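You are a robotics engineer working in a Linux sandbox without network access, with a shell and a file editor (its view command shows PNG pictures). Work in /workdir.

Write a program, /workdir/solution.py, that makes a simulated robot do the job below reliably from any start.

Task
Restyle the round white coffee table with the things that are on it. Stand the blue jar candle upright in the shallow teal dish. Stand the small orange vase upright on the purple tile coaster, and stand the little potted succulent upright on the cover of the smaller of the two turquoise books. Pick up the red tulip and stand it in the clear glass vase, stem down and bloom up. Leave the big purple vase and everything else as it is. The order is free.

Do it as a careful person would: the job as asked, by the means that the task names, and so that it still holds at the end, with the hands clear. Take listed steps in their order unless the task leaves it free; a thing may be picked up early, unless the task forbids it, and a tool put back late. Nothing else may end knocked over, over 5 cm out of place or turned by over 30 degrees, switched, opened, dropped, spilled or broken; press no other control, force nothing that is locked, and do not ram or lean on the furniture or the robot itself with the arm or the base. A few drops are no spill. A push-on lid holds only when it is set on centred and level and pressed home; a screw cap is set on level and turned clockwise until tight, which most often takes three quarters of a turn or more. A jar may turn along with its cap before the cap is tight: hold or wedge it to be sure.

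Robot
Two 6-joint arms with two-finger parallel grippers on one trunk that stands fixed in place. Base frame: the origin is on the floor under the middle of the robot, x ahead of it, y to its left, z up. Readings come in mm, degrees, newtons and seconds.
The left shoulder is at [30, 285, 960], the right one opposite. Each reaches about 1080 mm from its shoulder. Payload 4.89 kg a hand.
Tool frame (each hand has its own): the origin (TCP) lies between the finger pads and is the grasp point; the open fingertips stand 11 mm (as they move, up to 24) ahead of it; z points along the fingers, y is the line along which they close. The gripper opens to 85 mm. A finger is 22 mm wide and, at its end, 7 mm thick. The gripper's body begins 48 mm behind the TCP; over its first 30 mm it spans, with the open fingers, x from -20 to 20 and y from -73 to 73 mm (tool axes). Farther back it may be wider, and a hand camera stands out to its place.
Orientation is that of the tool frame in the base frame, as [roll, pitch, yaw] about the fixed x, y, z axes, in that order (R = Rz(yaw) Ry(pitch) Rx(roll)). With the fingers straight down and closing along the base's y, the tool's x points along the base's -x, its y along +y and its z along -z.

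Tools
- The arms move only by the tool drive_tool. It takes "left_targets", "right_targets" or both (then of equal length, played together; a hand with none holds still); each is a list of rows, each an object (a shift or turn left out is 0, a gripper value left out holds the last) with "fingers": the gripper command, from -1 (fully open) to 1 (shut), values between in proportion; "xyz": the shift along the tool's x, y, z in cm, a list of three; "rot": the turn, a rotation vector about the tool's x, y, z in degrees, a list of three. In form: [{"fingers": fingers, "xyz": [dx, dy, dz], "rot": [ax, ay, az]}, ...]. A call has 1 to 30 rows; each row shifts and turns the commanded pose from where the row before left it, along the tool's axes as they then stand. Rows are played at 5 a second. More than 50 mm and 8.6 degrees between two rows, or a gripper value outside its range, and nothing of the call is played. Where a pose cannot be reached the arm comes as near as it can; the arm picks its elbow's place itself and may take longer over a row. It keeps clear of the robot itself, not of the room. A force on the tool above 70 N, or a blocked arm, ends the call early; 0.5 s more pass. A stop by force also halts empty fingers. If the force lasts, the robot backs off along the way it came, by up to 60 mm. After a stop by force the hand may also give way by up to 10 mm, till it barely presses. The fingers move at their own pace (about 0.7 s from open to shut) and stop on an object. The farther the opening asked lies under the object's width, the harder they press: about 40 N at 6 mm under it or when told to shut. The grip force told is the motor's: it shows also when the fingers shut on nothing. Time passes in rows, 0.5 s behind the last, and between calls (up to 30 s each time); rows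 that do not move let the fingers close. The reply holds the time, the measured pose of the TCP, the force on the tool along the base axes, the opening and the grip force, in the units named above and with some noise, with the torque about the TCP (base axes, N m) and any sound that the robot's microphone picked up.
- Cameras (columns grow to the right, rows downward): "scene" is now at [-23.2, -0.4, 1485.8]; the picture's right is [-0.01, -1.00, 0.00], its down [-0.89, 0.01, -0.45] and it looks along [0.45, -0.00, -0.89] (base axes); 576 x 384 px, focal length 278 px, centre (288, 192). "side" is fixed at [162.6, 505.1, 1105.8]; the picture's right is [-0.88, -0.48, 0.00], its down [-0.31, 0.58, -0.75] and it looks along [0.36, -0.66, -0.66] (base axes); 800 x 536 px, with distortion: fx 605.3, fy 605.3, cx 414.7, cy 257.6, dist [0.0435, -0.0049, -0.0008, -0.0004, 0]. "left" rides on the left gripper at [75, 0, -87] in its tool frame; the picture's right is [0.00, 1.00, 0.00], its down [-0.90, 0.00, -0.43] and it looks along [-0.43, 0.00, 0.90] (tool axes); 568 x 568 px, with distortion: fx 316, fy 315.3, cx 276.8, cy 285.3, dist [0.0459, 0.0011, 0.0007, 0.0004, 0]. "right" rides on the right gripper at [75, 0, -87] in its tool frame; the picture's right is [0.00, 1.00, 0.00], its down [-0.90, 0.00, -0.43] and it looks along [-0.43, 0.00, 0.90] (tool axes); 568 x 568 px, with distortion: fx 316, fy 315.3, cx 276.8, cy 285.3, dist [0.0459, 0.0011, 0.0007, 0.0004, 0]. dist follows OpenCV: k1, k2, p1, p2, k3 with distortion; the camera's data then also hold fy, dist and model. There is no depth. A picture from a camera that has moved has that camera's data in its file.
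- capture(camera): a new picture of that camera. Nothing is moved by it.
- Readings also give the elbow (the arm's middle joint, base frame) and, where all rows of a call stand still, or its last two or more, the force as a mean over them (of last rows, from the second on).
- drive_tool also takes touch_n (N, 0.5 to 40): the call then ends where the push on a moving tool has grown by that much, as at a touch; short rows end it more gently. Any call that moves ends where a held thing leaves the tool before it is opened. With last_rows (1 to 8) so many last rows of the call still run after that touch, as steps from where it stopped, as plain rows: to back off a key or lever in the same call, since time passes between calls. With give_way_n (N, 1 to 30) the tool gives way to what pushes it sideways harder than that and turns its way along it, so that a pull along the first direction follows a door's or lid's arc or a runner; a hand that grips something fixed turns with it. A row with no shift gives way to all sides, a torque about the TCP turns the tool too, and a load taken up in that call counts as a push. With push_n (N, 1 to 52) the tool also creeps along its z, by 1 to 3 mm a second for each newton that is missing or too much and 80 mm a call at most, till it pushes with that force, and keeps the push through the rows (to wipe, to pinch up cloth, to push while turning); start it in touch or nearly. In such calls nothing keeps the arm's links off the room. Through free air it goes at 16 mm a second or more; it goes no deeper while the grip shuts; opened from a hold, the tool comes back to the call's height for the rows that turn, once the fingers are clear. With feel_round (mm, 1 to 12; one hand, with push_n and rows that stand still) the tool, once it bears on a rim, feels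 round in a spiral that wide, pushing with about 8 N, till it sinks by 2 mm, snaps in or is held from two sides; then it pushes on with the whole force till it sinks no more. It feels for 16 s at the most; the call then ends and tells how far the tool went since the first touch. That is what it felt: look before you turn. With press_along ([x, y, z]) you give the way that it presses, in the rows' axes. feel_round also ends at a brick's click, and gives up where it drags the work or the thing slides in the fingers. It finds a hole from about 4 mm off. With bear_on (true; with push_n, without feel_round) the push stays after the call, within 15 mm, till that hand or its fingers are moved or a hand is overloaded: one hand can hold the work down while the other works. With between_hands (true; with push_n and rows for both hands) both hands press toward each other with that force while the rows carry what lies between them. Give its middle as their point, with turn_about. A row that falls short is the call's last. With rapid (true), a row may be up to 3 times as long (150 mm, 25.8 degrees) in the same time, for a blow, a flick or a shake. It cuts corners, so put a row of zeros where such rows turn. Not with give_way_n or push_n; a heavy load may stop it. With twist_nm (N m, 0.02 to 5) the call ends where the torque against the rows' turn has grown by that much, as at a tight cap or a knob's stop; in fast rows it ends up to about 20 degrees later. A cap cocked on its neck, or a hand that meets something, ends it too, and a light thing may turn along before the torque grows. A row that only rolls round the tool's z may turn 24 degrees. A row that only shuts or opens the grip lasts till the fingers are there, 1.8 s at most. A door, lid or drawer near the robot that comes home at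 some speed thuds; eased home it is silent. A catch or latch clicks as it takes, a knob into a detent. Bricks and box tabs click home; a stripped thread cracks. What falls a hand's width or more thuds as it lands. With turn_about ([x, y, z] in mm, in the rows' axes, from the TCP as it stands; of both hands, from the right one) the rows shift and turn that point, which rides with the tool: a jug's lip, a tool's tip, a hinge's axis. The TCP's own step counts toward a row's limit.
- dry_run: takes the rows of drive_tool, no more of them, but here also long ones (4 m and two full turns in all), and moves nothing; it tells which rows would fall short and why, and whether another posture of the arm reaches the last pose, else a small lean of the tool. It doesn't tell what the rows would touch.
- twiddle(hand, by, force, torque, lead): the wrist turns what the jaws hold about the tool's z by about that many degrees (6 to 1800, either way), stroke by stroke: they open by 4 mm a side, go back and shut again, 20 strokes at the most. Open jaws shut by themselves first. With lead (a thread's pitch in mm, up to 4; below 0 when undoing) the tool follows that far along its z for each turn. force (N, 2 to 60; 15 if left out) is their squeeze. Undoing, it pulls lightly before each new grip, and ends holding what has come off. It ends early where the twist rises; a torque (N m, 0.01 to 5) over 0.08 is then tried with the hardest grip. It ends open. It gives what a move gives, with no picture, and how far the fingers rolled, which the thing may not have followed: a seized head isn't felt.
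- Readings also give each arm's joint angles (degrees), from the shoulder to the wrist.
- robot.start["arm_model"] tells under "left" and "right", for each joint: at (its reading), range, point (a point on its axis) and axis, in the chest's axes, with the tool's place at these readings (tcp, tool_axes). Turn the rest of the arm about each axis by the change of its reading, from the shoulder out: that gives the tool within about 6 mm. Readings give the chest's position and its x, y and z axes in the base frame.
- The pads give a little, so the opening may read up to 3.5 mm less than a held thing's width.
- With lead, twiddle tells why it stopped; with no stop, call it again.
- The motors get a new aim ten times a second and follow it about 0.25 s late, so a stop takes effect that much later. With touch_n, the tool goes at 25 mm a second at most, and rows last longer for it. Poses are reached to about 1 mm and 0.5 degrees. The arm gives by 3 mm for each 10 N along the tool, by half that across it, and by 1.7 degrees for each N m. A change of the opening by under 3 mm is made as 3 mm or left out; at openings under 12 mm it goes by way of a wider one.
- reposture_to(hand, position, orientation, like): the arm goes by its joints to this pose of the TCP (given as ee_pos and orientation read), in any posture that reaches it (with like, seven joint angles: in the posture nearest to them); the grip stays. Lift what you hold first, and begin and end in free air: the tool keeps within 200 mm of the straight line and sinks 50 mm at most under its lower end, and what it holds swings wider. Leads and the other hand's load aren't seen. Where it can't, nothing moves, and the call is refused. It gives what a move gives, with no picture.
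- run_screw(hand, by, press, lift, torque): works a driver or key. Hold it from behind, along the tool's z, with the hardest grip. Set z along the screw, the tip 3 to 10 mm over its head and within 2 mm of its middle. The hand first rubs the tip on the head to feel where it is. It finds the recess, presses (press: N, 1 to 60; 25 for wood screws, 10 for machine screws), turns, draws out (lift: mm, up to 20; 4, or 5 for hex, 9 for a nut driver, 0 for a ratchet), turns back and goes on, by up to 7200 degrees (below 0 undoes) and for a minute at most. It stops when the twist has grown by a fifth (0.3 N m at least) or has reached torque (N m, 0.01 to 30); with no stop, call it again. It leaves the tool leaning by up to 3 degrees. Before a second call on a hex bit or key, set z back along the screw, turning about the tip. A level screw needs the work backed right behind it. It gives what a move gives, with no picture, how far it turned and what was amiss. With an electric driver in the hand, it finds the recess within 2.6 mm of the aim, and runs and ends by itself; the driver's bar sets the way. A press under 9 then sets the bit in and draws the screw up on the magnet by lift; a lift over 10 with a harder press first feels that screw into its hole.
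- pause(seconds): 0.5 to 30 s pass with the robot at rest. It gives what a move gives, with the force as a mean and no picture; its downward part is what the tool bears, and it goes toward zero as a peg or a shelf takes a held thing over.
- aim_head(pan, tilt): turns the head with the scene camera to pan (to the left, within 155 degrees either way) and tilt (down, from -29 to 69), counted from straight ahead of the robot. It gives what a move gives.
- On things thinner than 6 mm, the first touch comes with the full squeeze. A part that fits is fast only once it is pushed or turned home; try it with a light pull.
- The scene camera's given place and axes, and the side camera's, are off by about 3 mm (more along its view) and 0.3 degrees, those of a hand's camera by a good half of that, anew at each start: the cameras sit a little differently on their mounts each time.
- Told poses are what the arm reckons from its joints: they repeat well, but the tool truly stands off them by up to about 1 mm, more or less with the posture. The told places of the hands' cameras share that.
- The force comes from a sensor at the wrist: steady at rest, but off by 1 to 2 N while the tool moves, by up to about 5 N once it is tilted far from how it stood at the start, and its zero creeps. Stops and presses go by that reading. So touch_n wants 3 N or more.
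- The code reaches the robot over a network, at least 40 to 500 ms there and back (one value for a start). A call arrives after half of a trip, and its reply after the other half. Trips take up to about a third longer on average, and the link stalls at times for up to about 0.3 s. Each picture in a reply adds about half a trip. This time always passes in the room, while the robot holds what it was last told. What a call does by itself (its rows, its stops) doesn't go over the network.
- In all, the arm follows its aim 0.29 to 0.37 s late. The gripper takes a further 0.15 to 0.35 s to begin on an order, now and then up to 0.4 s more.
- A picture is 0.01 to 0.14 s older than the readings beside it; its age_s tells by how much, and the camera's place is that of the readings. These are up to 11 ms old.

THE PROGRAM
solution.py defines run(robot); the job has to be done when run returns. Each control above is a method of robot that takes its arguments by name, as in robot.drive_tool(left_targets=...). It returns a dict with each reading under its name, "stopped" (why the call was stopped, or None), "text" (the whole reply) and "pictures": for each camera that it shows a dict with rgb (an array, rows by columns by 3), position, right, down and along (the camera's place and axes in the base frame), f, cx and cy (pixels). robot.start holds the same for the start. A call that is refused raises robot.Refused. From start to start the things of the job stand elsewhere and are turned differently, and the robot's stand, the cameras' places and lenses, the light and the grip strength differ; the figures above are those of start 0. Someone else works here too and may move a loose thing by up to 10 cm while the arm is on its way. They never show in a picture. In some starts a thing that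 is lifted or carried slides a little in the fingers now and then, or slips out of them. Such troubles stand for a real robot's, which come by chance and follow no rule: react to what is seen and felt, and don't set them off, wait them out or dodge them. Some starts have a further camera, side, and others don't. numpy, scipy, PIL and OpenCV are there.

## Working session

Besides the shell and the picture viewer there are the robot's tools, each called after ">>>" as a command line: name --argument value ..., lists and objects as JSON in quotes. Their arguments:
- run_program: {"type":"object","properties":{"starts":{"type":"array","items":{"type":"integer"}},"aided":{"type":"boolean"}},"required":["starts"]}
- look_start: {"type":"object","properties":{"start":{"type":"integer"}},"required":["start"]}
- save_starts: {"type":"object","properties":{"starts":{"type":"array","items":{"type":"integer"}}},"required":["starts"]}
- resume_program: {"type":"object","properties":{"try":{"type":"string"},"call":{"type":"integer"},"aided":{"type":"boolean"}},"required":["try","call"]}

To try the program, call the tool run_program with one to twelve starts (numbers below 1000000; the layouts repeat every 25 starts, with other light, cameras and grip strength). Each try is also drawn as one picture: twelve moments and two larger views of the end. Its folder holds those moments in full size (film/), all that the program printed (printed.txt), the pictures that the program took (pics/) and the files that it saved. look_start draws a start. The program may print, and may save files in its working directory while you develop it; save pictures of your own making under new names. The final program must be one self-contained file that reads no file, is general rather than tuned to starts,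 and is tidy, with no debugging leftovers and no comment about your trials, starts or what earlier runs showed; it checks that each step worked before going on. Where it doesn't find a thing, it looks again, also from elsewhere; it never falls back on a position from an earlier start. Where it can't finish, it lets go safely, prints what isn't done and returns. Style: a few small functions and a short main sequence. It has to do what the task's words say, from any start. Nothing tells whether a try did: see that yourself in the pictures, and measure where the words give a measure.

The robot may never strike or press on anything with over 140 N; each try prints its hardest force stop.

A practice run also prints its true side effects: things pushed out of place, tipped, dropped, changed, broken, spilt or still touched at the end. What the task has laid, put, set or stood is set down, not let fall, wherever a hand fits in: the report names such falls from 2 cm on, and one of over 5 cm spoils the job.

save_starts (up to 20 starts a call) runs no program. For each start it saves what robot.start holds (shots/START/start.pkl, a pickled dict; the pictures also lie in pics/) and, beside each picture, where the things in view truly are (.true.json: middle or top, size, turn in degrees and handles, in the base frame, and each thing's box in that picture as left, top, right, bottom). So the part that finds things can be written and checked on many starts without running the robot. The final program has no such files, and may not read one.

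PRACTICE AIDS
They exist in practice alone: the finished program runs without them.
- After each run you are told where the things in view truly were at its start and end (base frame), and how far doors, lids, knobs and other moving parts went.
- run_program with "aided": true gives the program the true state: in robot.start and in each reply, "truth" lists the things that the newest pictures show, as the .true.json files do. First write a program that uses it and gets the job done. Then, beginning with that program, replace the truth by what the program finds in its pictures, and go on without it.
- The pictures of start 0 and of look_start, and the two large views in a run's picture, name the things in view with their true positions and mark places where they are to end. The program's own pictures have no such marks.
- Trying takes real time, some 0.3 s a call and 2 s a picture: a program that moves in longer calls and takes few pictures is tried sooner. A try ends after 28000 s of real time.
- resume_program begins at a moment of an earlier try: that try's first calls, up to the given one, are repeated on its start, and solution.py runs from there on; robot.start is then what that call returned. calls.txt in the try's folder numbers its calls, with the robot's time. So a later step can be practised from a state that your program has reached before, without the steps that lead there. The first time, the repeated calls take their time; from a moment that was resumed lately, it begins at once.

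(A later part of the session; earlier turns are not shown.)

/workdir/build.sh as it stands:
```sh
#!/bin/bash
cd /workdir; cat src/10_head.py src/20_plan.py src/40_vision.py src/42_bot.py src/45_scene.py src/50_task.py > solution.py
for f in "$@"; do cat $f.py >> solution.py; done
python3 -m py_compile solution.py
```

>>> run_program --starts '[150,88,110,82,152,153,154,155,156,157,158,159]' --aided true

```text
start 150: the program ran to its end; ended at 408 s after 186 calls; force stops 0; side effects: none; picture: runs/031_start150/film.png
truly, at the start (base frame, mm): jar candle middle [582.0, -183.0, 444.0], turned 110.0 degrees; teal dish middle [465.0, 16.0, 418.0], turned -90.0 degrees; small orange vase middle [750.0, 6.0, 502.0], turned -90.0 degrees; tile coaster middle [500.0, 161.0, 408.0], turned -90.0 degrees; succulent middle [630.0, -359.0, 454.0], turned -90.0 degrees; Sea Glass book middle [755.0, 26.0, 445.0], turned -94.0 degrees; red tulip middle [356.0, -99.0, 421.0], turned -90.0 degrees; glass vase top [500.0, -319.0, 414.0], turned -90.0 degrees; Coastal Houses book middle [720.0, 46.0, 419.0], turned -88.0 degrees; glass vase middle [500.0, -319.0, 512.0], turned -90.0 degrees; flowering branch middle [753.0, -193.0, 676.0], turned -90.0 degrees; purple vase middle [750.0, -215.0, 540.0], turned -90.0 degrees
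truly, at the end (base frame, mm): jar candle middle [464.0, 17.0, 450.0], turned 128.0 degrees; teal dish middle [465.0, 16.0, 418.0], turned -90.0 degrees; small orange vase middle [497.0, 157.0, 462.0], turned -86.0 degrees; tile coaster middle [500.0, 161.0, 408.0], turned -90.0 degrees; succulent middle [741.0, 24.0, 506.0], turned 170.0 degrees; Sea Glass book middle [755.0, 26.0, 445.0], turned -94.0 degrees; red tulip middle [508.0, -318.0, 590.0], turned -32.0 degrees; flowering branch middle [753.0, -193.0, 676.0], turned -90.0 degrees; glass vase middle [500.0, -319.0, 512.0], turned -90.0 degrees

start 88: the program ran to its end; ended at 321 s after 139 calls; force stops 0; side effects: none; picture: runs/031_start88/film.png
truly, at the start (base frame, mm): jar candle middle [527.0, -27.0, 444.0], turned 75.0 degrees; teal dish middle [515.0, 143.0, 418.0], turned -90.0 degrees; small orange vase middle [800.0, 133.0, 502.0], turned -90.0 degrees; tile coaster middle [528.0, 305.0, 408.0], turned -70.0 degrees; succulent middle [680.0, -232.0, 454.0], turned -90.0 degrees; Sea Glass book middle [805.0, 153.0, 445.0], turned -94.0 degrees; red tulip middle [390.0, 54.0, 421.0], turned -89.0 degrees; glass vase middle [541.0, -175.0, 512.0], turned 91.0 degrees; Coastal Houses book middle [770.0, 173.0, 419.0], turned -88.0 degrees; purple vase middle [800.0, -88.0, 540.0], turned -90.0 degrees; flowering branch middle [803.0, -66.0, 676.0], turned -90.0 degrees
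truly, at the end (base frame, mm): jar candle middle [516.0, 145.0, 450.0], turned 75.0 degrees; teal dish middle [515.0, 143.0, 418.0], turned -90.0 degrees; small orange vase middle [525.0, 301.0, 462.0], turned -88.0 degrees; tile coaster middle [528.0, 305.0, 408.0], turned -70.0 degrees; succulent middle [774.0, 155.0, 506.0], turned -160.0 degrees; Sea Glass book middle [805.0, 153.0, 445.0], turned -94.0 degrees; red tulip middle [555.0, -177.0, 593.0], turned -21.0 degrees

start 110: the program ran to its end; ended at 312 s after 139 calls; force stops 0; side effects: none; picture: runs/031_start110/film.png
truly, at the start (base frame, mm): jar candle middle [653.0, -113.0, 444.0], turned -21.0 degrees; teal dish middle [515.0, 101.0, 418.0], turned -90.0 degrees; small orange vase middle [800.0, 91.0, 502.0], turned -90.0 degrees; tile coaster middle [568.0, 291.0, 408.0], turned -95.0 degrees; succulent middle [680.0, -274.0, 454.0], turned -90.0 degrees; Sea Glass book middle [805.0, 111.0, 445.0], turned -94.0 degrees; red tulip middle [406.0, -14.0, 421.0], turned -90.0 degrees; glass vase top [556.0, -258.0, 414.0], turned 3.0 degrees; glass vase middle [556.0, -258.0, 512.0], turned 3.0 degrees; purple vase middle [800.0, -130.0, 540.0], turned -90.0 degrees; flowering branch middle [803.0, -108.0, 676.0], turned -90.0 degrees; Coastal Houses book middle [770.0, 131.0, 419.0], turned -88.0 degrees
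truly, at the end (base frame, mm): jar candle middle [514.0, 103.0, 450.0], turned -21.0 degrees; teal dish middle [515.0, 101.0, 418.0], turned -90.0 degrees; small orange vase middle [567.0, 293.0, 462.0], turned -55.0 degrees; tile coaster middle [568.0, 291.0, 408.0], turned -95.0 degrees; succulent middle [788.0, 114.0, 506.0], turned 140.0 degrees; Sea Glass book middle [805.0, 111.0, 445.0], turned -94.0 degrees; red tulip middle [568.0, -264.0, 593.0], turned -41.0 degrees; glass vase middle [556.0, -258.0, 512.0], turned 3.0 degrees

start 82: the program ran to its end; ended at 326 s after 148 calls; force stops 0; side effects: none; picture: runs/031_start82/film.png
truly, at the start (base frame, mm): jar candle middle [582.0, -50.0, 444.0], turned 77.0 degrees; teal dish middle [613.0, 99.0, 418.0], turned 178.0 degrees; small orange vase middle [859.0, 95.0, 502.0], turned -90.0 degrees; tile coaster middle [628.0, 277.0, 408.0], turned 77.0 degrees; succulent middle [739.0, -270.0, 454.0], turned -90.0 degrees; Sea Glass book middle [864.0, 115.0, 445.0], turned -94.0 degrees; red tulip middle [465.0, -10.0, 421.0], turned -90.0 degrees; glass vase middle [616.0, -185.0, 512.0], turned -165.0 degrees; flowering branch middle [862.0, -104.0, 676.0], turned -90.0 degrees; purple vase middle [859.0, -126.0, 540.0], turned -90.0 degrees
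truly, at the end (base frame, mm): jar candle middle [611.0, 101.0, 450.0], turned 79.0 degrees; teal dish middle [613.0, 99.0, 418.0], turned 178.0 degrees; small orange vase middle [631.0, 278.0, 462.0], turned -64.0 degrees; tile coaster middle [628.0, 277.0, 408.0], turned 77.0 degrees; succulent middle [844.0, 97.0, 506.0], turned -156.0 degrees; Sea Glass book middle [864.0, 115.0, 445.0], turned -94.0 degrees; red tulip middle [622.0, -205.0, 587.0], turned -41.0 degrees

start 152: the program ran to its end; ended at 261 s after 139 calls; force stops 0; side effects: none; picture: runs/031_start152/film.png
truly, at the start (base frame, mm): jar candle middle [571.0, 4.0, 444.0], turned 56.0 degrees; teal dish middle [565.0, 141.0, 418.0], turned -90.0 degrees; small orange vase middle [850.0, 131.0, 502.0], turned -90.0 degrees; tile coaster middle [616.0, 315.0, 408.0], turned -106.0 degrees; succulent middle [730.0, -234.0, 454.0], turned -90.0 degrees; Sea Glass book middle [855.0, 151.0, 445.0], turned -94.0 degrees; red tulip middle [456.0, 26.0, 421.0], turned -90.0 degrees; glass vase middle [612.0, -204.0, 512.0], turned -2.0 degrees; purple vase middle [850.0, -90.0, 540.0], turned -90.0 degrees; flowering branch middle [853.0, -68.0, 676.0], turned -90.0 degrees; Coastal Houses book middle [820.0, 171.0, 419.0], turned -88.0 degrees
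truly, at the end (base frame, mm): jar candle middle [566.0, 143.0, 450.0], turned 56.0 degrees; teal dish middle [565.0, 141.0, 418.0], turned -90.0 degrees; small orange vase middle [620.0, 317.0, 462.0], turned -54.0 degrees; tile coaster middle [616.0, 315.0, 408.0], turned -106.0 degrees; succulent middle [830.0, 151.0, 506.0], turned 175.0 degrees; Sea Glass book middle [855.0, 151.0, 445.0], turned -94.0 degrees; red tulip middle [618.0, -211.0, 589.0], turned -31.0 degrees

start 153: the program ran to its end; ended at 326 s after 171 calls; force stops 0; side effects: none; picture: runs/031_start153/film.png
truly, at the start (base frame, mm): jar candle middle [522.0, 1.0, 444.0], turned -114.0 degrees; teal dish middle [515.0, 146.0, 418.0], turned -90.0 degrees; small orange vase middle [800.0, 136.0, 502.0], turned -90.0 degrees; tile coaster middle [556.0, 309.0, 408.0], turned -15.0 degrees; succulent middle [680.0, -229.0, 454.0], turned -90.0 degrees; Sea Glass book middle [805.0, 156.0, 445.0], turned -94.0 degrees; red tulip middle [406.0, 31.0, 421.0], turned -90.0 degrees; glass vase top [549.0, -168.0, 414.0], turned 89.0 degrees; glass vase middle [549.0, -168.0, 512.0], turned 89.0 degrees; purple vase middle [800.0, -85.0, 540.0], turned -90.0 degrees; flowering branch middle [803.0, -63.0, 676.0], turned -90.0 degrees; Coastal Houses book middle [770.0, 176.0, 419.0], turned -88.0 degrees
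truly, at the end (base frame, mm): jar candle middle [517.0, 149.0, 450.0], turned -126.0 degrees; teal dish middle [515.0, 146.0, 418.0], turned -90.0 degrees; small orange vase middle [556.0, 310.0, 462.0], turned -93.0 degrees; tile coaster middle [556.0, 309.0, 408.0], turned -15.0 degrees; succulent middle [777.0, 156.0, 506.0], turned -160.0 degrees; Sea Glass book middle [805.0, 156.0, 445.0], turned -94.0 degrees; red tulip middle [554.0, -185.0, 586.0], turned -66.0 degrees

start 154: the program ran to its end; ended at 279 s after 138 calls; force stops 0; side effects: none; picture: runs/031_start154/film.png
truly, at the start (base frame, mm): jar candle middle [642.0, -93.0, 444.0], turned 83.0 degrees; teal dish middle [633.0, 122.0, 418.0], turned -174.0 degrees; small orange vase middle [883.0, 95.0, 502.0], turned -90.0 degrees; tile coaster middle [638.0, 275.0, 408.0], turned 99.0 degrees; succulent middle [763.0, -270.0, 454.0], turned -90.0 degrees; Sea Glass book middle [888.0, 115.0, 445.0], turned -94.0 degrees; red tulip middle [489.0, -10.0, 421.0], turned -90.0 degrees; glass vase top [633.0, -230.0, 414.0], turned -90.0 degrees; flowering branch middle [886.0, -104.0, 676.0], turned -90.0 degrees; glass vase middle [633.0, -230.0, 512.0], turned -90.0 degrees; purple vase middle [883.0, -126.0, 540.0], turned -90.0 degrees; Coastal Houses book middle [853.0, 135.0, 419.0], turned -88.0 degrees
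truly, at the end (base frame, mm): jar candle middle [633.0, 122.0, 450.0], turned 86.0 degrees; teal dish middle [633.0, 122.0, 418.0], turned -174.0 degrees; small orange vase middle [643.0, 276.0, 462.0], turned -60.0 degrees; tile coaster middle [638.0, 275.0, 408.0], turned 99.0 degrees; succulent middle [869.0, 96.0, 506.0], turned -170.0 degrees; Sea Glass book middle [888.0, 115.0, 445.0], turned -94.0 degrees; red tulip middle [638.0, -248.0, 587.0], turned -58.0 degrees

start 155: the program ran to its end; ended at 288 s after 138 calls; force stops 0; side effects: none; picture: runs/031_start155/film.png
truly, at the start (base frame, mm): jar candle middle [615.0, -70.0, 444.0], turned 142.0 degrees; teal dish middle [565.0, 120.0, 418.0], turned -90.0 degrees; small orange vase middle [850.0, 110.0, 502.0], turned -90.0 degrees; tile coaster middle [573.0, 291.0, 408.0], turned 86.0 degrees; succulent middle [730.0, -255.0, 454.0], turned -90.0 degrees; Sea Glass book middle [855.0, 130.0, 445.0], turned -94.0 degrees; red tulip middle [456.0, 5.0, 421.0], turned -90.0 degrees; glass vase middle [600.0, -215.0, 512.0], turned -90.0 degrees; Coastal Houses book middle [820.0, 150.0, 419.0], turned -88.0 degrees; flowering branch middle [853.0, -89.0, 676.0], turned -90.0 degrees; purple vase middle [850.0, -111.0, 540.0], turned -90.0 degrees
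truly, at the end (base frame, mm): jar candle middle [563.0, 120.0, 450.0], turned 142.0 degrees; teal dish middle [565.0, 120.0, 418.0], turned -90.0 degrees; small orange vase middle [571.0, 286.0, 462.0], turned -90.0 degrees; tile coaster middle [573.0, 291.0, 408.0], turned 86.0 degrees; succulent middle [827.0, 132.0, 506.0], turned -165.0 degrees; Sea Glass book middle [855.0, 130.0, 445.0], turned -94.0 degrees; red tulip middle [608.0, -215.0, 590.0], turned -29.0 degrees

start 156: the program ran to its end; ended at 290 s after 138 calls; force stops 0; side effects: none; picture: runs/031_start156/film.png
truly, at the start (base frame, mm): jar candle middle [445.0, -90.0, 444.0], turned -89.0 degrees; teal dish middle [465.0, 106.0, 418.0], turned -90.0 degrees; small orange vase middle [750.0, 96.0, 502.0], turned -90.0 degrees; tile coaster middle [524.0, 254.0, 408.0], turned -78.0 degrees; succulent middle [630.0, -269.0, 454.0], turned -90.0 degrees; Sea Glass book middle [755.0, 116.0, 445.0], turned -94.0 degrees; red tulip middle [356.0, -9.0, 421.0], turned -90.0 degrees; glass vase top [500.0, -229.0, 414.0], turned -90.0 degrees; glass vase middle [500.0, -229.0, 512.0], turned -90.0 degrees; flowering branch middle [753.0, -103.0, 676.0], turned -90.0 degrees; purple vase middle [750.0, -125.0, 540.0], turned -90.0 degrees; Coastal Houses book middle [720.0, 136.0, 419.0], turned -88.0 degrees
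truly, at the end (base frame, mm): jar candle middle [465.0, 108.0, 450.0], turned -89.0 degrees; teal dish middle [465.0, 106.0, 418.0], turned -90.0 degrees; small orange vase middle [525.0, 256.0, 462.0], turned -69.0 degrees; tile coaster middle [524.0, 254.0, 408.0], turned -78.0 degrees; succulent middle [742.0, 116.0, 506.0], turned 176.0 degrees; Sea Glass book middle [755.0, 116.0, 445.0], turned -94.0 degrees; red tulip middle [501.0, -249.0, 587.0], turned -63.0 degrees

start 157: the program ran to its end; ended at 294 s after 147 calls; force stops 0; side effects: none; picture: runs/031_start157/film.png
truly, at the start (base frame, mm): jar candle middle [582.0, -50.0, 444.0], turned 77.0 degrees; teal dish middle [613.0, 99.0, 418.0], turned 178.0 degrees; small orange vase middle [859.0, 95.0, 502.0], turned -90.0 degrees; tile coaster middle [628.0, 277.0, 408.0], turned 77.0 degrees; succulent middle [739.0, -270.0, 454.0], turned -90.0 degrees; Sea Glass book middle [864.0, 115.0, 445.0], turned -94.0 degrees; red tulip middle [465.0, -10.0, 421.0], turned -90.0 degrees; glass vase middle [616.0, -185.0, 512.0], turned -165.0 degrees; purple vase middle [859.0, -126.0, 540.0], turned -90.0 degrees; flowering branch middle [862.0, -104.0, 676.0], turned -90.0 degrees; Coastal Houses book middle [829.0, 135.0, 419.0], turned -88.0 degrees
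truly, at the end (base frame, mm): jar candle middle [614.0, 100.0, 450.0], turned 77.0 degrees; teal dish middle [613.0, 99.0, 418.0], turned 178.0 degrees; small orange vase middle [633.0, 278.0, 462.0], turned -58.0 degrees; tile coaster middle [628.0, 277.0, 408.0], turned 77.0 degrees; succulent middle [843.0, 96.0, 506.0], turned -126.0 degrees; Sea Glass book middle [864.0, 115.0, 445.0], turned -94.0 degrees; red tulip middle [623.0, -204.0, 587.0], turned -45.0 degrees

start 158: the program ran to its end; ended at 305 s after 159 calls; force stops 0; side effects: none; picture: runs/031_start158/film.png
truly, at the start (base frame, mm): jar candle middle [663.0, -143.0, 444.0], turned -51.0 degrees; teal dish middle [606.0, 30.0, 418.0], turned 0.0 degrees; small orange vase middle [850.0, 44.0, 502.0], turned -90.0 degrees; tile coaster middle [604.0, 212.0, 408.0], turned 59.0 degrees; succulent middle [730.0, -321.0, 454.0], turned -90.0 degrees; Sea Glass book middle [855.0, 64.0, 445.0], turned -94.0 degrees; red tulip middle [414.0, -28.0, 421.0], turned 90.0 degrees; glass vase middle [600.0, -281.0, 512.0], turned -90.0 degrees; flowering branch middle [853.0, -155.0, 676.0], turned -90.0 degrees; purple vase middle [850.0, -177.0, 540.0], turned -90.0 degrees; Coastal Houses book middle [820.0, 84.0, 419.0], turned -88.0 degrees
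truly, at the end (base frame, mm): jar candle middle [606.0, 30.0, 450.0], turned -71.0 degrees; teal dish middle [606.0, 30.0, 418.0], turned 0.0 degrees; small orange vase middle [605.0, 209.0, 462.0], turned -108.0 degrees; tile coaster middle [604.0, 212.0, 408.0], turned 59.0 degrees; succulent middle [843.0, 63.0, 506.0], turned -147.0 degrees; Sea Glass book middle [855.0, 64.0, 445.0], turned -94.0 degrees; red tulip middle [582.0, -284.0, 586.0], turned -163.0 degrees

start 159: the program ran to its end; ended at 301 s after 139 calls; force stops 0; side effects: none; picture: runs/031_start159/film.png
truly, at the start (base frame, mm): jar candle middle [749.0, -101.0, 444.0], turned -29.0 degrees; teal dish middle [654.0, 137.0, 418.0], turned 80.0 degrees; small orange vase middle [906.0, 95.0, 502.0], turned -90.0 degrees; tile coaster middle [687.0, 293.0, 408.0], turned 4.0 degrees; succulent middle [786.0, -270.0, 454.0], turned -90.0 degrees; Sea Glass book middle [911.0, 115.0, 445.0], turned -94.0 degrees; red tulip middle [512.0, -10.0, 421.0], turned -90.0 degrees; glass vase top [676.0, -253.0, 414.0], turned 91.0 degrees; glass vase middle [676.0, -253.0, 512.0], turned 91.0 degrees; purple vase middle [906.0, -126.0, 540.0], turned -90.0 degrees; flowering branch middle [909.0, -104.0, 676.0], turned -90.0 degrees; Coastal Houses book middle [876.0, 135.0, 419.0], turned -88.0 degrees
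truly, at the end (base frame, mm): jar candle middle [653.0, 137.0, 450.0], turned -28.0 degrees; teal dish middle [654.0, 137.0, 418.0], turned 80.0 degrees; small orange vase middle [688.0, 292.0, 462.0], turned -60.0 degrees; tile coaster middle [687.0, 293.0, 408.0], turned 4.0 degrees; succulent middle [885.0, 95.0, 506.0], turned 171.0 degrees; Sea Glass book middle [911.0, 115.0, 445.0], turned -94.0 degrees; red tulip middle [683.0, -269.0, 587.0], turned -58.0 degrees
```

```bash
cd /workdir && cp -r src /tmp/src_031; python3 sm.py '031_*' | cut -c1-600
```

```text
== runs/031_start110
S3 [oran>coas l45] S19 [cand>dish l30] S35 [succ>book r45] S51 [tuli>glas r55] S67 !All four things stand in their places. END real 664 cpu 77
== runs/031_start150
S3 [oran>coas l45] hold8:slid42,s0.55,e3 !Trouble: it has slid too far in the jaws S13 [oran>coas l35] S29 [cand>dish l30] #77the held thing left the tool; the commanded p !Trouble: it slipped out of the jaws S39 [cand>dish r30] S55 [succ>book r45] S71 [tuli>glas r75] S87 !All four things stand in their places. END real 787 cpu 102
== runs/031_start152
S3 [oran>coas l45] S19 [cand>dish l30] S35 [succ>book r45] S51 [tuli>glas r55] S67 !All four things stand in their places. END real 613 cpu 76
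== runs/031_start153
S3 [oran>coas l45] [oran>coas l45] S24 [cand>dish l30] #62the held thing left the tool; the commanded p !Trouble: it slipped out of the jaws S34 [cand>dish l15] hold42:slid7,s0.56,e2 S50 [succ>book r45] S66 [tuli>glas r55] S82 !All four things stand in their places. END real 734 cpu 92
== runs/031_start154
S3 [oran>coas l45] S19 [cand>dish l30] S35 [succ>book r45] S51 [tuli>glas r55] S67 !All four things stand in their places. END real 601 cpu 77
== runs/031_start155
S3 [oran>coas l35] S19 [cand>dish l30] S35 [succ>book r45] S51 [tuli>glas r55] S67 !All four things stand in their places. END real 625 cpu 77
== runs/031_start156
S3 [oran>coas l45] S19 [cand>dish l15] S35 [succ>book r45] S51 [tuli>glas l65] S67 !All four things stand in their places. END real 672 cpu 79
== runs/031_start157
S3 [oran>coas l45] S19 [cand>dish l30] S35 [succ>book r45] [succ>book r45] S56 [tuli>glas r55] S72 !All four things stand in their places. END real 621 cpu 78
== runs/031_start158
S3 [oran>coas l45] [oran>coas l45] S25 [cand>dish r30] S41 [succ>book r45] [succ>book r45] S62 [tuli>glas r65] S78 !All four things stand in their places. END real 688 cpu 83
== runs/031_start159
S3 [oran>coas l45] S19 [cand>dish l30] S35 [succ>book r45] S51 [tuli>glas r55] S67 !All four things stand in their places. END real 643 cpu 77
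== runs/031_start82
S3 [oran>coas l45] S19 [cand>dish l30] [cand>dish r30] S40 [succ>book r45] S56 [tuli>glas r55] S72 !All four things stand in their places. END real 666 cpu 78
== runs/031_start88
S3 [oran>coas l35] S19 [cand>dish l30] S35 [succ>book r45] S51 [tuli>glas r55] S67 !All four things stand in their places. END real 694 cpu 78
```

```bash
cd /workdir && ./build.sh && tail -2 solution.py && md5sum solution.py
```

```text
        tries[name] += 1
    print('Not done: ' + ', '.join(undone) if undone else 'All four things stand in their places.')
97bc2bcdb9b137dbac23d11d94a25ea3  solution.py
```

>>> run_program --starts '[160,161,162,163,164,165,166,167,168,169,170,171]'

```text
start 160: the program ran to its end; ended at 298 s after 139 calls; force stops 0; side effects: none; picture: runs/032_start160/film.png
truly, at the start (base frame, mm): jar candle middle [653.0, -113.0, 444.0], turned -21.0 degrees; teal dish middle [515.0, 101.0, 418.0], turned -90.0 degrees; small orange vase middle [800.0, 91.0, 502.0], turned -90.0 degrees; tile coaster middle [568.0, 291.0, 408.0], turned -95.0 degrees; succulent middle [680.0, -274.0, 454.0], turned -90.0 degrees; Sea Glass book middle [805.0, 111.0, 445.0], turned -94.0 degrees; red tulip middle [406.0, -14.0, 421.0], turned -90.0 degrees; glass vase top [556.0, -258.0, 414.0], turned 3.0 degrees; glass vase middle [556.0, -258.0, 512.0], turned 3.0 degrees; Coastal Houses book middle [770.0, 131.0, 419.0], turned -88.0 degrees; purple vase middle [800.0, -130.0, 540.0], turned -90.0 degrees; flowering branch middle [803.0, -108.0, 676.0], turned -90.0 degrees
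truly, at the end (base frame, mm): jar candle middle [514.0, 102.0, 450.0], turned -21.0 degrees; teal dish middle [515.0, 101.0, 418.0], turned -90.0 degrees; small orange vase middle [571.0, 292.0, 462.0], turned -56.0 degrees; tile coaster middle [568.0, 291.0, 408.0], turned -95.0 degrees; succulent middle [796.0, 110.0, 506.0], turned 150.0 degrees; Sea Glass book middle [805.0, 111.0, 445.0], turned -94.0 degrees; red tulip middle [558.0, -279.0, 587.0], turned -53.0 degrees
Taking the orange vase
Taking the candle
Taking the succulent
Taking the tulip
All four things stand in their places.

start 161: the program ran to its end; ended at 308 s after 139 calls; force stops 0; side effects: none; picture: runs/032_start161/film.png
truly, at the start (base frame, mm): jar candle middle [686.0, -31.0, 444.0], turned 68.0 degrees; teal dish middle [568.0, 155.0, 418.0], turned -90.0 degrees; small orange vase middle [853.0, 145.0, 502.0], turned -90.0 degrees; tile coaster middle [581.0, 326.0, 408.0], turned -177.0 degrees; succulent middle [733.0, -220.0, 454.0], turned -90.0 degrees; Sea Glass book middle [858.0, 165.0, 445.0], turned -94.0 degrees; red tulip middle [459.0, 40.0, 421.0], turned -90.0 degrees; glass vase middle [603.0, -180.0, 512.0], turned -90.0 degrees; flowering branch middle [856.0, -54.0, 676.0], turned -90.0 degrees; Coastal Houses book middle [823.0, 185.0, 419.0], turned -88.0 degrees; purple vase middle [853.0, -76.0, 540.0], turned -90.0 degrees
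truly, at the end (base frame, mm): jar candle middle [569.0, 156.0, 450.0], turned 68.0 degrees; teal dish middle [568.0, 155.0, 418.0], turned -90.0 degrees; small orange vase middle [581.0, 321.0, 462.0], turned -90.0 degrees; tile coaster middle [581.0, 326.0, 408.0], turned -177.0 degrees; succulent middle [826.0, 162.0, 506.0], turned -160.0 degrees; Sea Glass book middle [858.0, 165.0, 445.0], turned -94.0 degrees; red tulip middle [607.0, -199.0, 587.0], turned -53.0 degrees
Taking the orange vase
Taking the candle
Taking the succulent
Taking the tulip
All four things stand in their places.

start 162: the program ran to its end; ended at 265 s after 139 calls; force stops 0; side effects: none; picture: runs/032_start162/film.png
truly, at the start (base frame, mm): jar candle middle [555.0, -39.0, 444.0], turned 19.0 degrees; teal dish middle [515.0, 106.0, 418.0], turned -90.0 degrees; small orange vase middle [800.0, 96.0, 502.0], turned -90.0 degrees; tile coaster middle [550.0, 251.0, 408.0], turned -90.0 degrees; succulent middle [680.0, -269.0, 454.0], turned -90.0 degrees; Sea Glass book middle [805.0, 116.0, 445.0], turned -94.0 degrees; red tulip middle [406.0, -9.0, 421.0], turned -90.0 degrees; glass vase middle [544.0, -206.0, 512.0], turned 161.0 degrees; flowering branch middle [803.0, -103.0, 676.0], turned -90.0 degrees; purple vase middle [800.0, -125.0, 540.0], turned -90.0 degrees; Coastal Houses book middle [770.0, 136.0, 419.0], turned -88.0 degrees
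truly, at the end (base frame, mm): jar candle middle [515.0, 106.0, 450.0], turned 16.0 degrees; teal dish middle [515.0, 106.0, 418.0], turned -90.0 degrees; small orange vase middle [552.0, 254.0, 462.0], turned -118.0 degrees; tile coaster middle [550.0, 251.0, 408.0], turned -90.0 degrees; succulent middle [791.0, 118.0, 506.0], turned -165.0 degrees; Sea Glass book middle [805.0, 116.0, 445.0], turned -94.0 degrees; red tulip middle [554.0, -205.0, 589.0], turned -30.0 degrees
Taking the orange vase
Taking the candle
Taking the succulent
Taking the tulip
All four things stand in their places.

start 163: the program ran to its end; ended at 246 s after 138 calls; force stops 0; side effects: none; picture: runs/032_start163/film.png
truly, at the start (base frame, mm): jar candle middle [527.0, -27.0, 444.0], turned 75.0 degrees; teal dish middle [515.0, 143.0, 418.0], turned -90.0 degrees; small orange vase middle [800.0, 133.0, 502.0], turned -90.0 degrees; tile coaster middle [528.0, 305.0, 408.0], turned -70.0 degrees; succulent middle [680.0, -232.0, 454.0], turned -90.0 degrees; Sea Glass book middle [805.0, 153.0, 445.0], turned -94.0 degrees; red tulip middle [390.0, 54.0, 421.0], turned -89.0 degrees; glass vase top [541.0, -175.0, 414.0], turned 91.0 degrees; glass vase middle [541.0, -175.0, 512.0], turned 91.0 degrees; flowering branch middle [803.0, -66.0, 676.0], turned -90.0 degrees; purple vase middle [800.0, -88.0, 540.0], turned -90.0 degrees; Coastal Houses book middle [770.0, 173.0, 419.0], turned -88.0 degrees
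truly, at the end (base frame, mm): jar candle middle [517.0, 144.0, 450.0], turned 75.0 degrees; teal dish middle [515.0, 143.0, 418.0], turned -90.0 degrees; small orange vase middle [525.0, 300.0, 462.0], turned -89.0 degrees; tile coaster middle [528.0, 305.0, 408.0], turned -70.0 degrees; succulent middle [780.0, 154.0, 506.0], turned -155.0 degrees; Sea Glass book middle [805.0, 153.0, 445.0], turned -94.0 degrees; red tulip middle [547.0, -193.0, 587.0], turned -48.0 degrees
Taking the orange vase
Taking the candle
Taking the succulent
Taking the tulip
All four things stand in their places.

start 164: the program ran to its end; ended at 280 s after 139 calls; force stops 0; side effects: none; picture: runs/032_start164/film.png
truly, at the start (base frame, mm): jar candle middle [606.0, -26.0, 444.0], turned -143.0 degrees; teal dish middle [565.0, 122.0, 418.0], turned -90.0 degrees; small orange vase middle [850.0, 112.0, 502.0], turned -90.0 degrees; tile coaster middle [600.0, 267.0, 408.0], turned -90.0 degrees; succulent middle [730.0, -253.0, 454.0], turned -90.0 degrees; Sea Glass book middle [855.0, 132.0, 445.0], turned -94.0 degrees; red tulip middle [456.0, 7.0, 421.0], turned -90.0 degrees; glass vase middle [606.0, -168.0, 512.0], turned -162.0 degrees; Coastal Houses book middle [820.0, 152.0, 419.0], turned -88.0 degrees; flowering branch middle [853.0, -87.0, 676.0], turned -90.0 degrees; purple vase middle [850.0, -109.0, 540.0], turned -90.0 degrees
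truly, at the end (base frame, mm): jar candle middle [565.0, 123.0, 450.0], turned -143.0 degrees; teal dish middle [565.0, 122.0, 418.0], turned -90.0 degrees; small orange vase middle [599.0, 268.0, 462.0], turned -126.0 degrees; tile coaster middle [600.0, 267.0, 408.0], turned -90.0 degrees; succulent middle [826.0, 132.0, 506.0], turned -150.0 degrees; Sea Glass book middle [855.0, 132.0, 445.0], turned -94.0 degrees; red tulip middle [615.0, -166.0, 589.0], turned -23.0 degrees
Taking the orange vase
Taking the candle
Taking the succulent
Taking the tulip
All four things stand in their places.

start 165: the program ran to its end; ended at 265 s after 147 calls; force stops 0; side effects: none; picture: runs/032_start165/film.png
truly, at the start (base frame, mm): jar candle middle [560.0, -39.0, 444.0], turned 124.0 degrees; teal dish middle [515.0, 119.0, 418.0], turned -90.0 degrees; small orange vase middle [800.0, 109.0, 502.0], turned -90.0 degrees; tile coaster middle [546.0, 284.0, 408.0], turned 72.0 degrees; succulent middle [680.0, -256.0, 454.0], turned -90.0 degrees; Sea Glass book middle [805.0, 129.0, 445.0], turned -94.0 degrees; red tulip middle [406.0, 4.0, 421.0], turned -90.0 degrees; glass vase top [560.0, -216.0, 414.0], turned 94.0 degrees; flowering branch middle [803.0, -90.0, 676.0], turned -90.0 degrees; glass vase middle [560.0, -216.0, 512.0], turned 94.0 degrees; purple vase middle [800.0, -112.0, 540.0], turned -90.0 degrees; Coastal Houses book middle [770.0, 149.0, 419.0], turned -88.0 degrees
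truly, at the end (base frame, mm): jar candle middle [514.0, 120.0, 450.0], turned 121.0 degrees; teal dish middle [515.0, 119.0, 418.0], turned -90.0 degrees; small orange vase middle [550.0, 286.0, 462.0], turned -54.0 degrees; tile coaster middle [546.0, 284.0, 408.0], turned 72.0 degrees; succulent middle [792.0, 128.0, 506.0], turned 169.0 degrees; Sea Glass book middle [805.0, 129.0, 445.0], turned -94.0 degrees; red tulip middle [568.0, -221.0, 589.0], turned -23.0 degrees
Taking the orange vase
Taking the candle
Taking the succulent
Taking the tulip
All four things stand in their places.

start 166: the program ran to its end; ended at 366 s after 165 calls; force stops 0; side effects: none; picture: runs/032_start166/film.png
truly, at the start (base frame, mm): jar candle middle [742.0, -98.0, 444.0], turned 123.0 degrees; teal dish middle [647.0, 105.0, 418.0], turned -90.0 degrees; small orange vase middle [932.0, 95.0, 502.0], turned -90.0 degrees; tile coaster middle [682.0, 250.0, 408.0], turned -90.0 degrees; succulent middle [812.0, -270.0, 454.0], turned -90.0 degrees; Sea Glass book middle [937.0, 115.0, 445.0], turned -94.0 degrees; red tulip middle [538.0, -10.0, 421.0], turned -90.0 degrees; glass vase middle [682.0, -230.0, 512.0], turned -90.0 degrees; Coastal Houses book middle [902.0, 135.0, 419.0], turned -88.0 degrees; flowering branch middle [935.0, -104.0, 676.0], turned -90.0 degrees; purple vase middle [932.0, -126.0, 540.0], turned -90.0 degrees
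truly, at the end (base frame, mm): jar candle middle [645.0, 107.0, 450.0], turned 123.0 degrees; teal dish middle [647.0, 105.0, 418.0], turned -90.0 degrees; small orange vase middle [683.0, 246.0, 462.0], turned -116.0 degrees; tile coaster middle [682.0, 250.0, 408.0], turned -90.0 degrees; succulent middle [937.0, 119.0, 506.0], turned 84.0 degrees; Sea Glass book middle [937.0, 115.0, 445.0], turned -94.0 degrees; red tulip middle [689.0, -246.0, 586.0], turned -64.0 degrees
Taking the orange vase
Taking the candle
Taking the succulent
Taking the succulent
Taking the tulip
All four things stand in their places.

start 167: the program ran to its end; ended at 326 s after 138 calls; force stops 0; side effects: none; picture: runs/032_start167/film.png
truly, at the start (base frame, mm): jar candle middle [608.0, -177.0, 444.0], turned 175.0 degrees; teal dish middle [565.0, 27.0, 418.0], turned -90.0 degrees; small orange vase middle [850.0, 17.0, 502.0], turned -90.0 degrees; tile coaster middle [615.0, 199.0, 408.0], turned -52.0 degrees; succulent middle [730.0, -348.0, 454.0], turned -90.0 degrees; Sea Glass book middle [855.0, 37.0, 445.0], turned -94.0 degrees; red tulip middle [456.0, -88.0, 421.0], turned -90.0 degrees; glass vase top [600.0, -308.0, 414.0], turned -90.0 degrees; glass vase middle [600.0, -308.0, 512.0], turned -90.0 degrees; flowering branch middle [853.0, -182.0, 676.0], turned -90.0 degrees; Coastal Houses book middle [820.0, 57.0, 419.0], turned -88.0 degrees; purple vase middle [850.0, -204.0, 540.0], turned -90.0 degrees
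truly, at the end (base frame, mm): jar candle middle [567.0, 29.0, 450.0], turned 160.0 degrees; teal dish middle [565.0, 27.0, 418.0], turned -90.0 degrees; small orange vase middle [616.0, 200.0, 462.0], turned -64.0 degrees; tile coaster middle [615.0, 199.0, 408.0], turned -52.0 degrees; succulent middle [860.0, 36.0, 506.0], turned 170.0 degrees; Sea Glass book middle [855.0, 37.0, 445.0], turned -94.0 degrees; red tulip middle [607.0, -309.0, 589.0], turned -21.0 degrees; glass vase middle [600.0, -308.0, 512.0], turned -90.0 degrees
Taking the orange vase
Taking the candle
Taking the succulent
Taking the tulip
All four things stand in their places.

start 168: the program ran to its end; ended at 303 s after 138 calls; force stops 0; side effects: none; picture: runs/032_start168/film.png
truly, at the start (base frame, mm): jar candle middle [581.0, -34.0, 444.0], turned -128.0 degrees; teal dish middle [565.0, 105.0, 418.0], turned -90.0 degrees; small orange vase middle [850.0, 95.0, 502.0], turned -90.0 degrees; tile coaster middle [578.0, 255.0, 408.0], turned 4.0 degrees; succulent middle [730.0, -270.0, 454.0], turned -90.0 degrees; Sea Glass book middle [855.0, 115.0, 445.0], turned -94.0 degrees; red tulip middle [456.0, -10.0, 421.0], turned -90.0 degrees; glass vase top [594.0, -221.0, 414.0], turned -61.0 degrees; glass vase middle [594.0, -221.0, 512.0], turned -61.0 degrees; Coastal Houses book middle [820.0, 135.0, 419.0], turned -88.0 degrees; flowering branch middle [853.0, -104.0, 676.0], turned -90.0 degrees; purple vase middle [850.0, -126.0, 540.0], turned -90.0 degrees
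truly, at the end (base frame, mm): jar candle middle [566.0, 107.0, 450.0], turned -128.0 degrees; teal dish middle [565.0, 105.0, 418.0], turned -90.0 degrees; small orange vase middle [578.0, 254.0, 462.0], turned -129.0 degrees; tile coaster middle [578.0, 255.0, 408.0], turned 4.0 degrees; succulent middle [825.0, 117.0, 506.0], turned -167.0 degrees; Sea Glass book middle [855.0, 115.0, 445.0], turned -94.0 degrees; red tulip middle [599.0, -239.0, 587.0], turned -59.0 degrees
Taking the orange vase
Taking the candle
Taking the succulent
Taking the tulip
All four things stand in their places.

start 169: the program ran to its end; ended at 301 s after 139 calls; force stops 0; side effects: none; picture: runs/032_start169/film.png
truly, at the start (base frame, mm): jar candle middle [652.0, -108.0, 444.0], turned 14.0 degrees; teal dish middle [515.0, 105.0, 418.0], turned -90.0 degrees; small orange vase middle [800.0, 95.0, 502.0], turned -90.0 degrees; tile coaster middle [545.0, 258.0, 408.0], turned -160.0 degrees; succulent middle [680.0, -270.0, 454.0], turned -90.0 degrees; Sea Glass book middle [805.0, 115.0, 445.0], turned -94.0 degrees; red tulip middle [406.0, -10.0, 421.0], turned -90.0 degrees; glass vase top [550.0, -230.0, 414.0], turned -90.0 degrees; glass vase middle [550.0, -230.0, 512.0], turned -90.0 degrees; purple vase middle [800.0, -126.0, 540.0], turned -90.0 degrees; Coastal Houses book middle [770.0, 135.0, 419.0], turned -88.0 degrees; flowering branch middle [803.0, -104.0, 676.0], turned -90.0 degrees
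truly, at the end (base frame, mm): jar candle middle [514.0, 106.0, 450.0], turned 14.0 degrees; teal dish middle [515.0, 105.0, 418.0], turned -90.0 degrees; small orange vase middle [543.0, 256.0, 462.0], turned -89.0 degrees; tile coaster middle [545.0, 258.0, 408.0], turned -160.0 degrees; succulent middle [790.0, 116.0, 506.0], turned 175.0 degrees; Sea Glass book middle [805.0, 115.0, 445.0], turned -94.0 degrees; red tulip middle [562.0, -234.0, 592.0], turned -31.0 degrees
Taking the orange vase
Taking the candle
Taking the succulent
Taking the tulip
All four things stand in their places.

start 170: the program ran to its end; ended at 270 s after 148 calls; force stops 0; side effects: none; picture: runs/032_start170/film.png
truly, at the start (base frame, mm): jar candle middle [594.0, -187.0, 444.0], turned -70.0 degrees; teal dish middle [565.0, -22.0, 418.0], turned -90.0 degrees; small orange vase middle [850.0, -32.0, 502.0], turned -90.0 degrees; tile coaster middle [609.0, 152.0, 408.0], turned 98.0 degrees; succulent middle [730.0, -397.0, 454.0], turned -90.0 degrees; Sea Glass book middle [855.0, -12.0, 445.0], turned -94.0 degrees; red tulip middle [456.0, -137.0, 421.0], turned -90.0 degrees; glass vase middle [594.0, -329.0, 512.0], turned -74.0 degrees; flowering branch middle [853.0, -231.0, 676.0], turned -90.0 degrees; Coastal Houses book middle [820.0, 8.0, 419.0], turned -88.0 degrees; purple vase middle [850.0, -253.0, 540.0], turned -90.0 degrees
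truly, at the end (base frame, mm): jar candle middle [564.0, -22.0, 450.0], turned -70.0 degrees; teal dish middle [565.0, -22.0, 418.0], turned -90.0 degrees; small orange vase middle [612.0, 154.0, 462.0], turned -70.0 degrees; tile coaster middle [609.0, 152.0, 408.0], turned 98.0 degrees; succulent middle [857.0, -14.0, 506.0], turned -175.0 degrees; Sea Glass book middle [855.0, -12.0, 445.0], turned -94.0 degrees; red tulip middle [601.0, -348.0, 587.0], turned -41.0 degrees; glass vase middle [594.0, -329.0, 512.0], turned -74.0 degrees
Taking the orange vase
Taking the candle
Taking the succulent
Taking the tulip
All four things stand in their places.

start 171: the program ran to its end; ended at 257 s after 138 calls; force stops 0; side effects: none; picture: runs/032_start171/film.png
truly, at the start (base frame, mm): jar candle middle [572.0, -49.0, 444.0], turned -22.0 degrees; teal dish middle [565.0, 108.0, 418.0], turned -90.0 degrees; small orange vase middle [850.0, 98.0, 502.0], turned -90.0 degrees; tile coaster middle [590.0, 287.0, 408.0], turned -98.0 degrees; succulent middle [730.0, -267.0, 454.0], turned -90.0 degrees; Sea Glass book middle [855.0, 118.0, 445.0], turned -94.0 degrees; red tulip middle [456.0, -7.0, 421.0], turned -90.0 degrees; glass vase middle [600.0, -227.0, 512.0], turned -90.0 degrees; purple vase middle [850.0, -123.0, 540.0], turned -90.0 degrees; flowering branch middle [853.0, -101.0, 676.0], turned -90.0 degrees; Coastal Houses book middle [820.0, 138.0, 419.0], turned -88.0 degrees
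truly, at the end (base frame, mm): jar candle middle [566.0, 109.0, 450.0], turned -22.0 degrees; teal dish middle [565.0, 108.0, 418.0], turned -90.0 degrees; small orange vase middle [587.0, 287.0, 462.0], turned -54.0 degrees; tile coaster middle [590.0, 287.0, 408.0], turned -98.0 degrees; succulent middle [819.0, 117.0, 506.0], turned -167.0 degrees; Sea Glass book middle [855.0, 118.0, 445.0], turned -94.0 degrees; red tulip middle [609.0, -225.0, 589.0], turned -25.0 degrees
Taking the orange vase
Taking the candle
Taking the succulent
Taking the tulip
All four things stand in their places.
```

```bash
cd /workdir && cp solution.py solution_032.py
```

```text
(no output)
```

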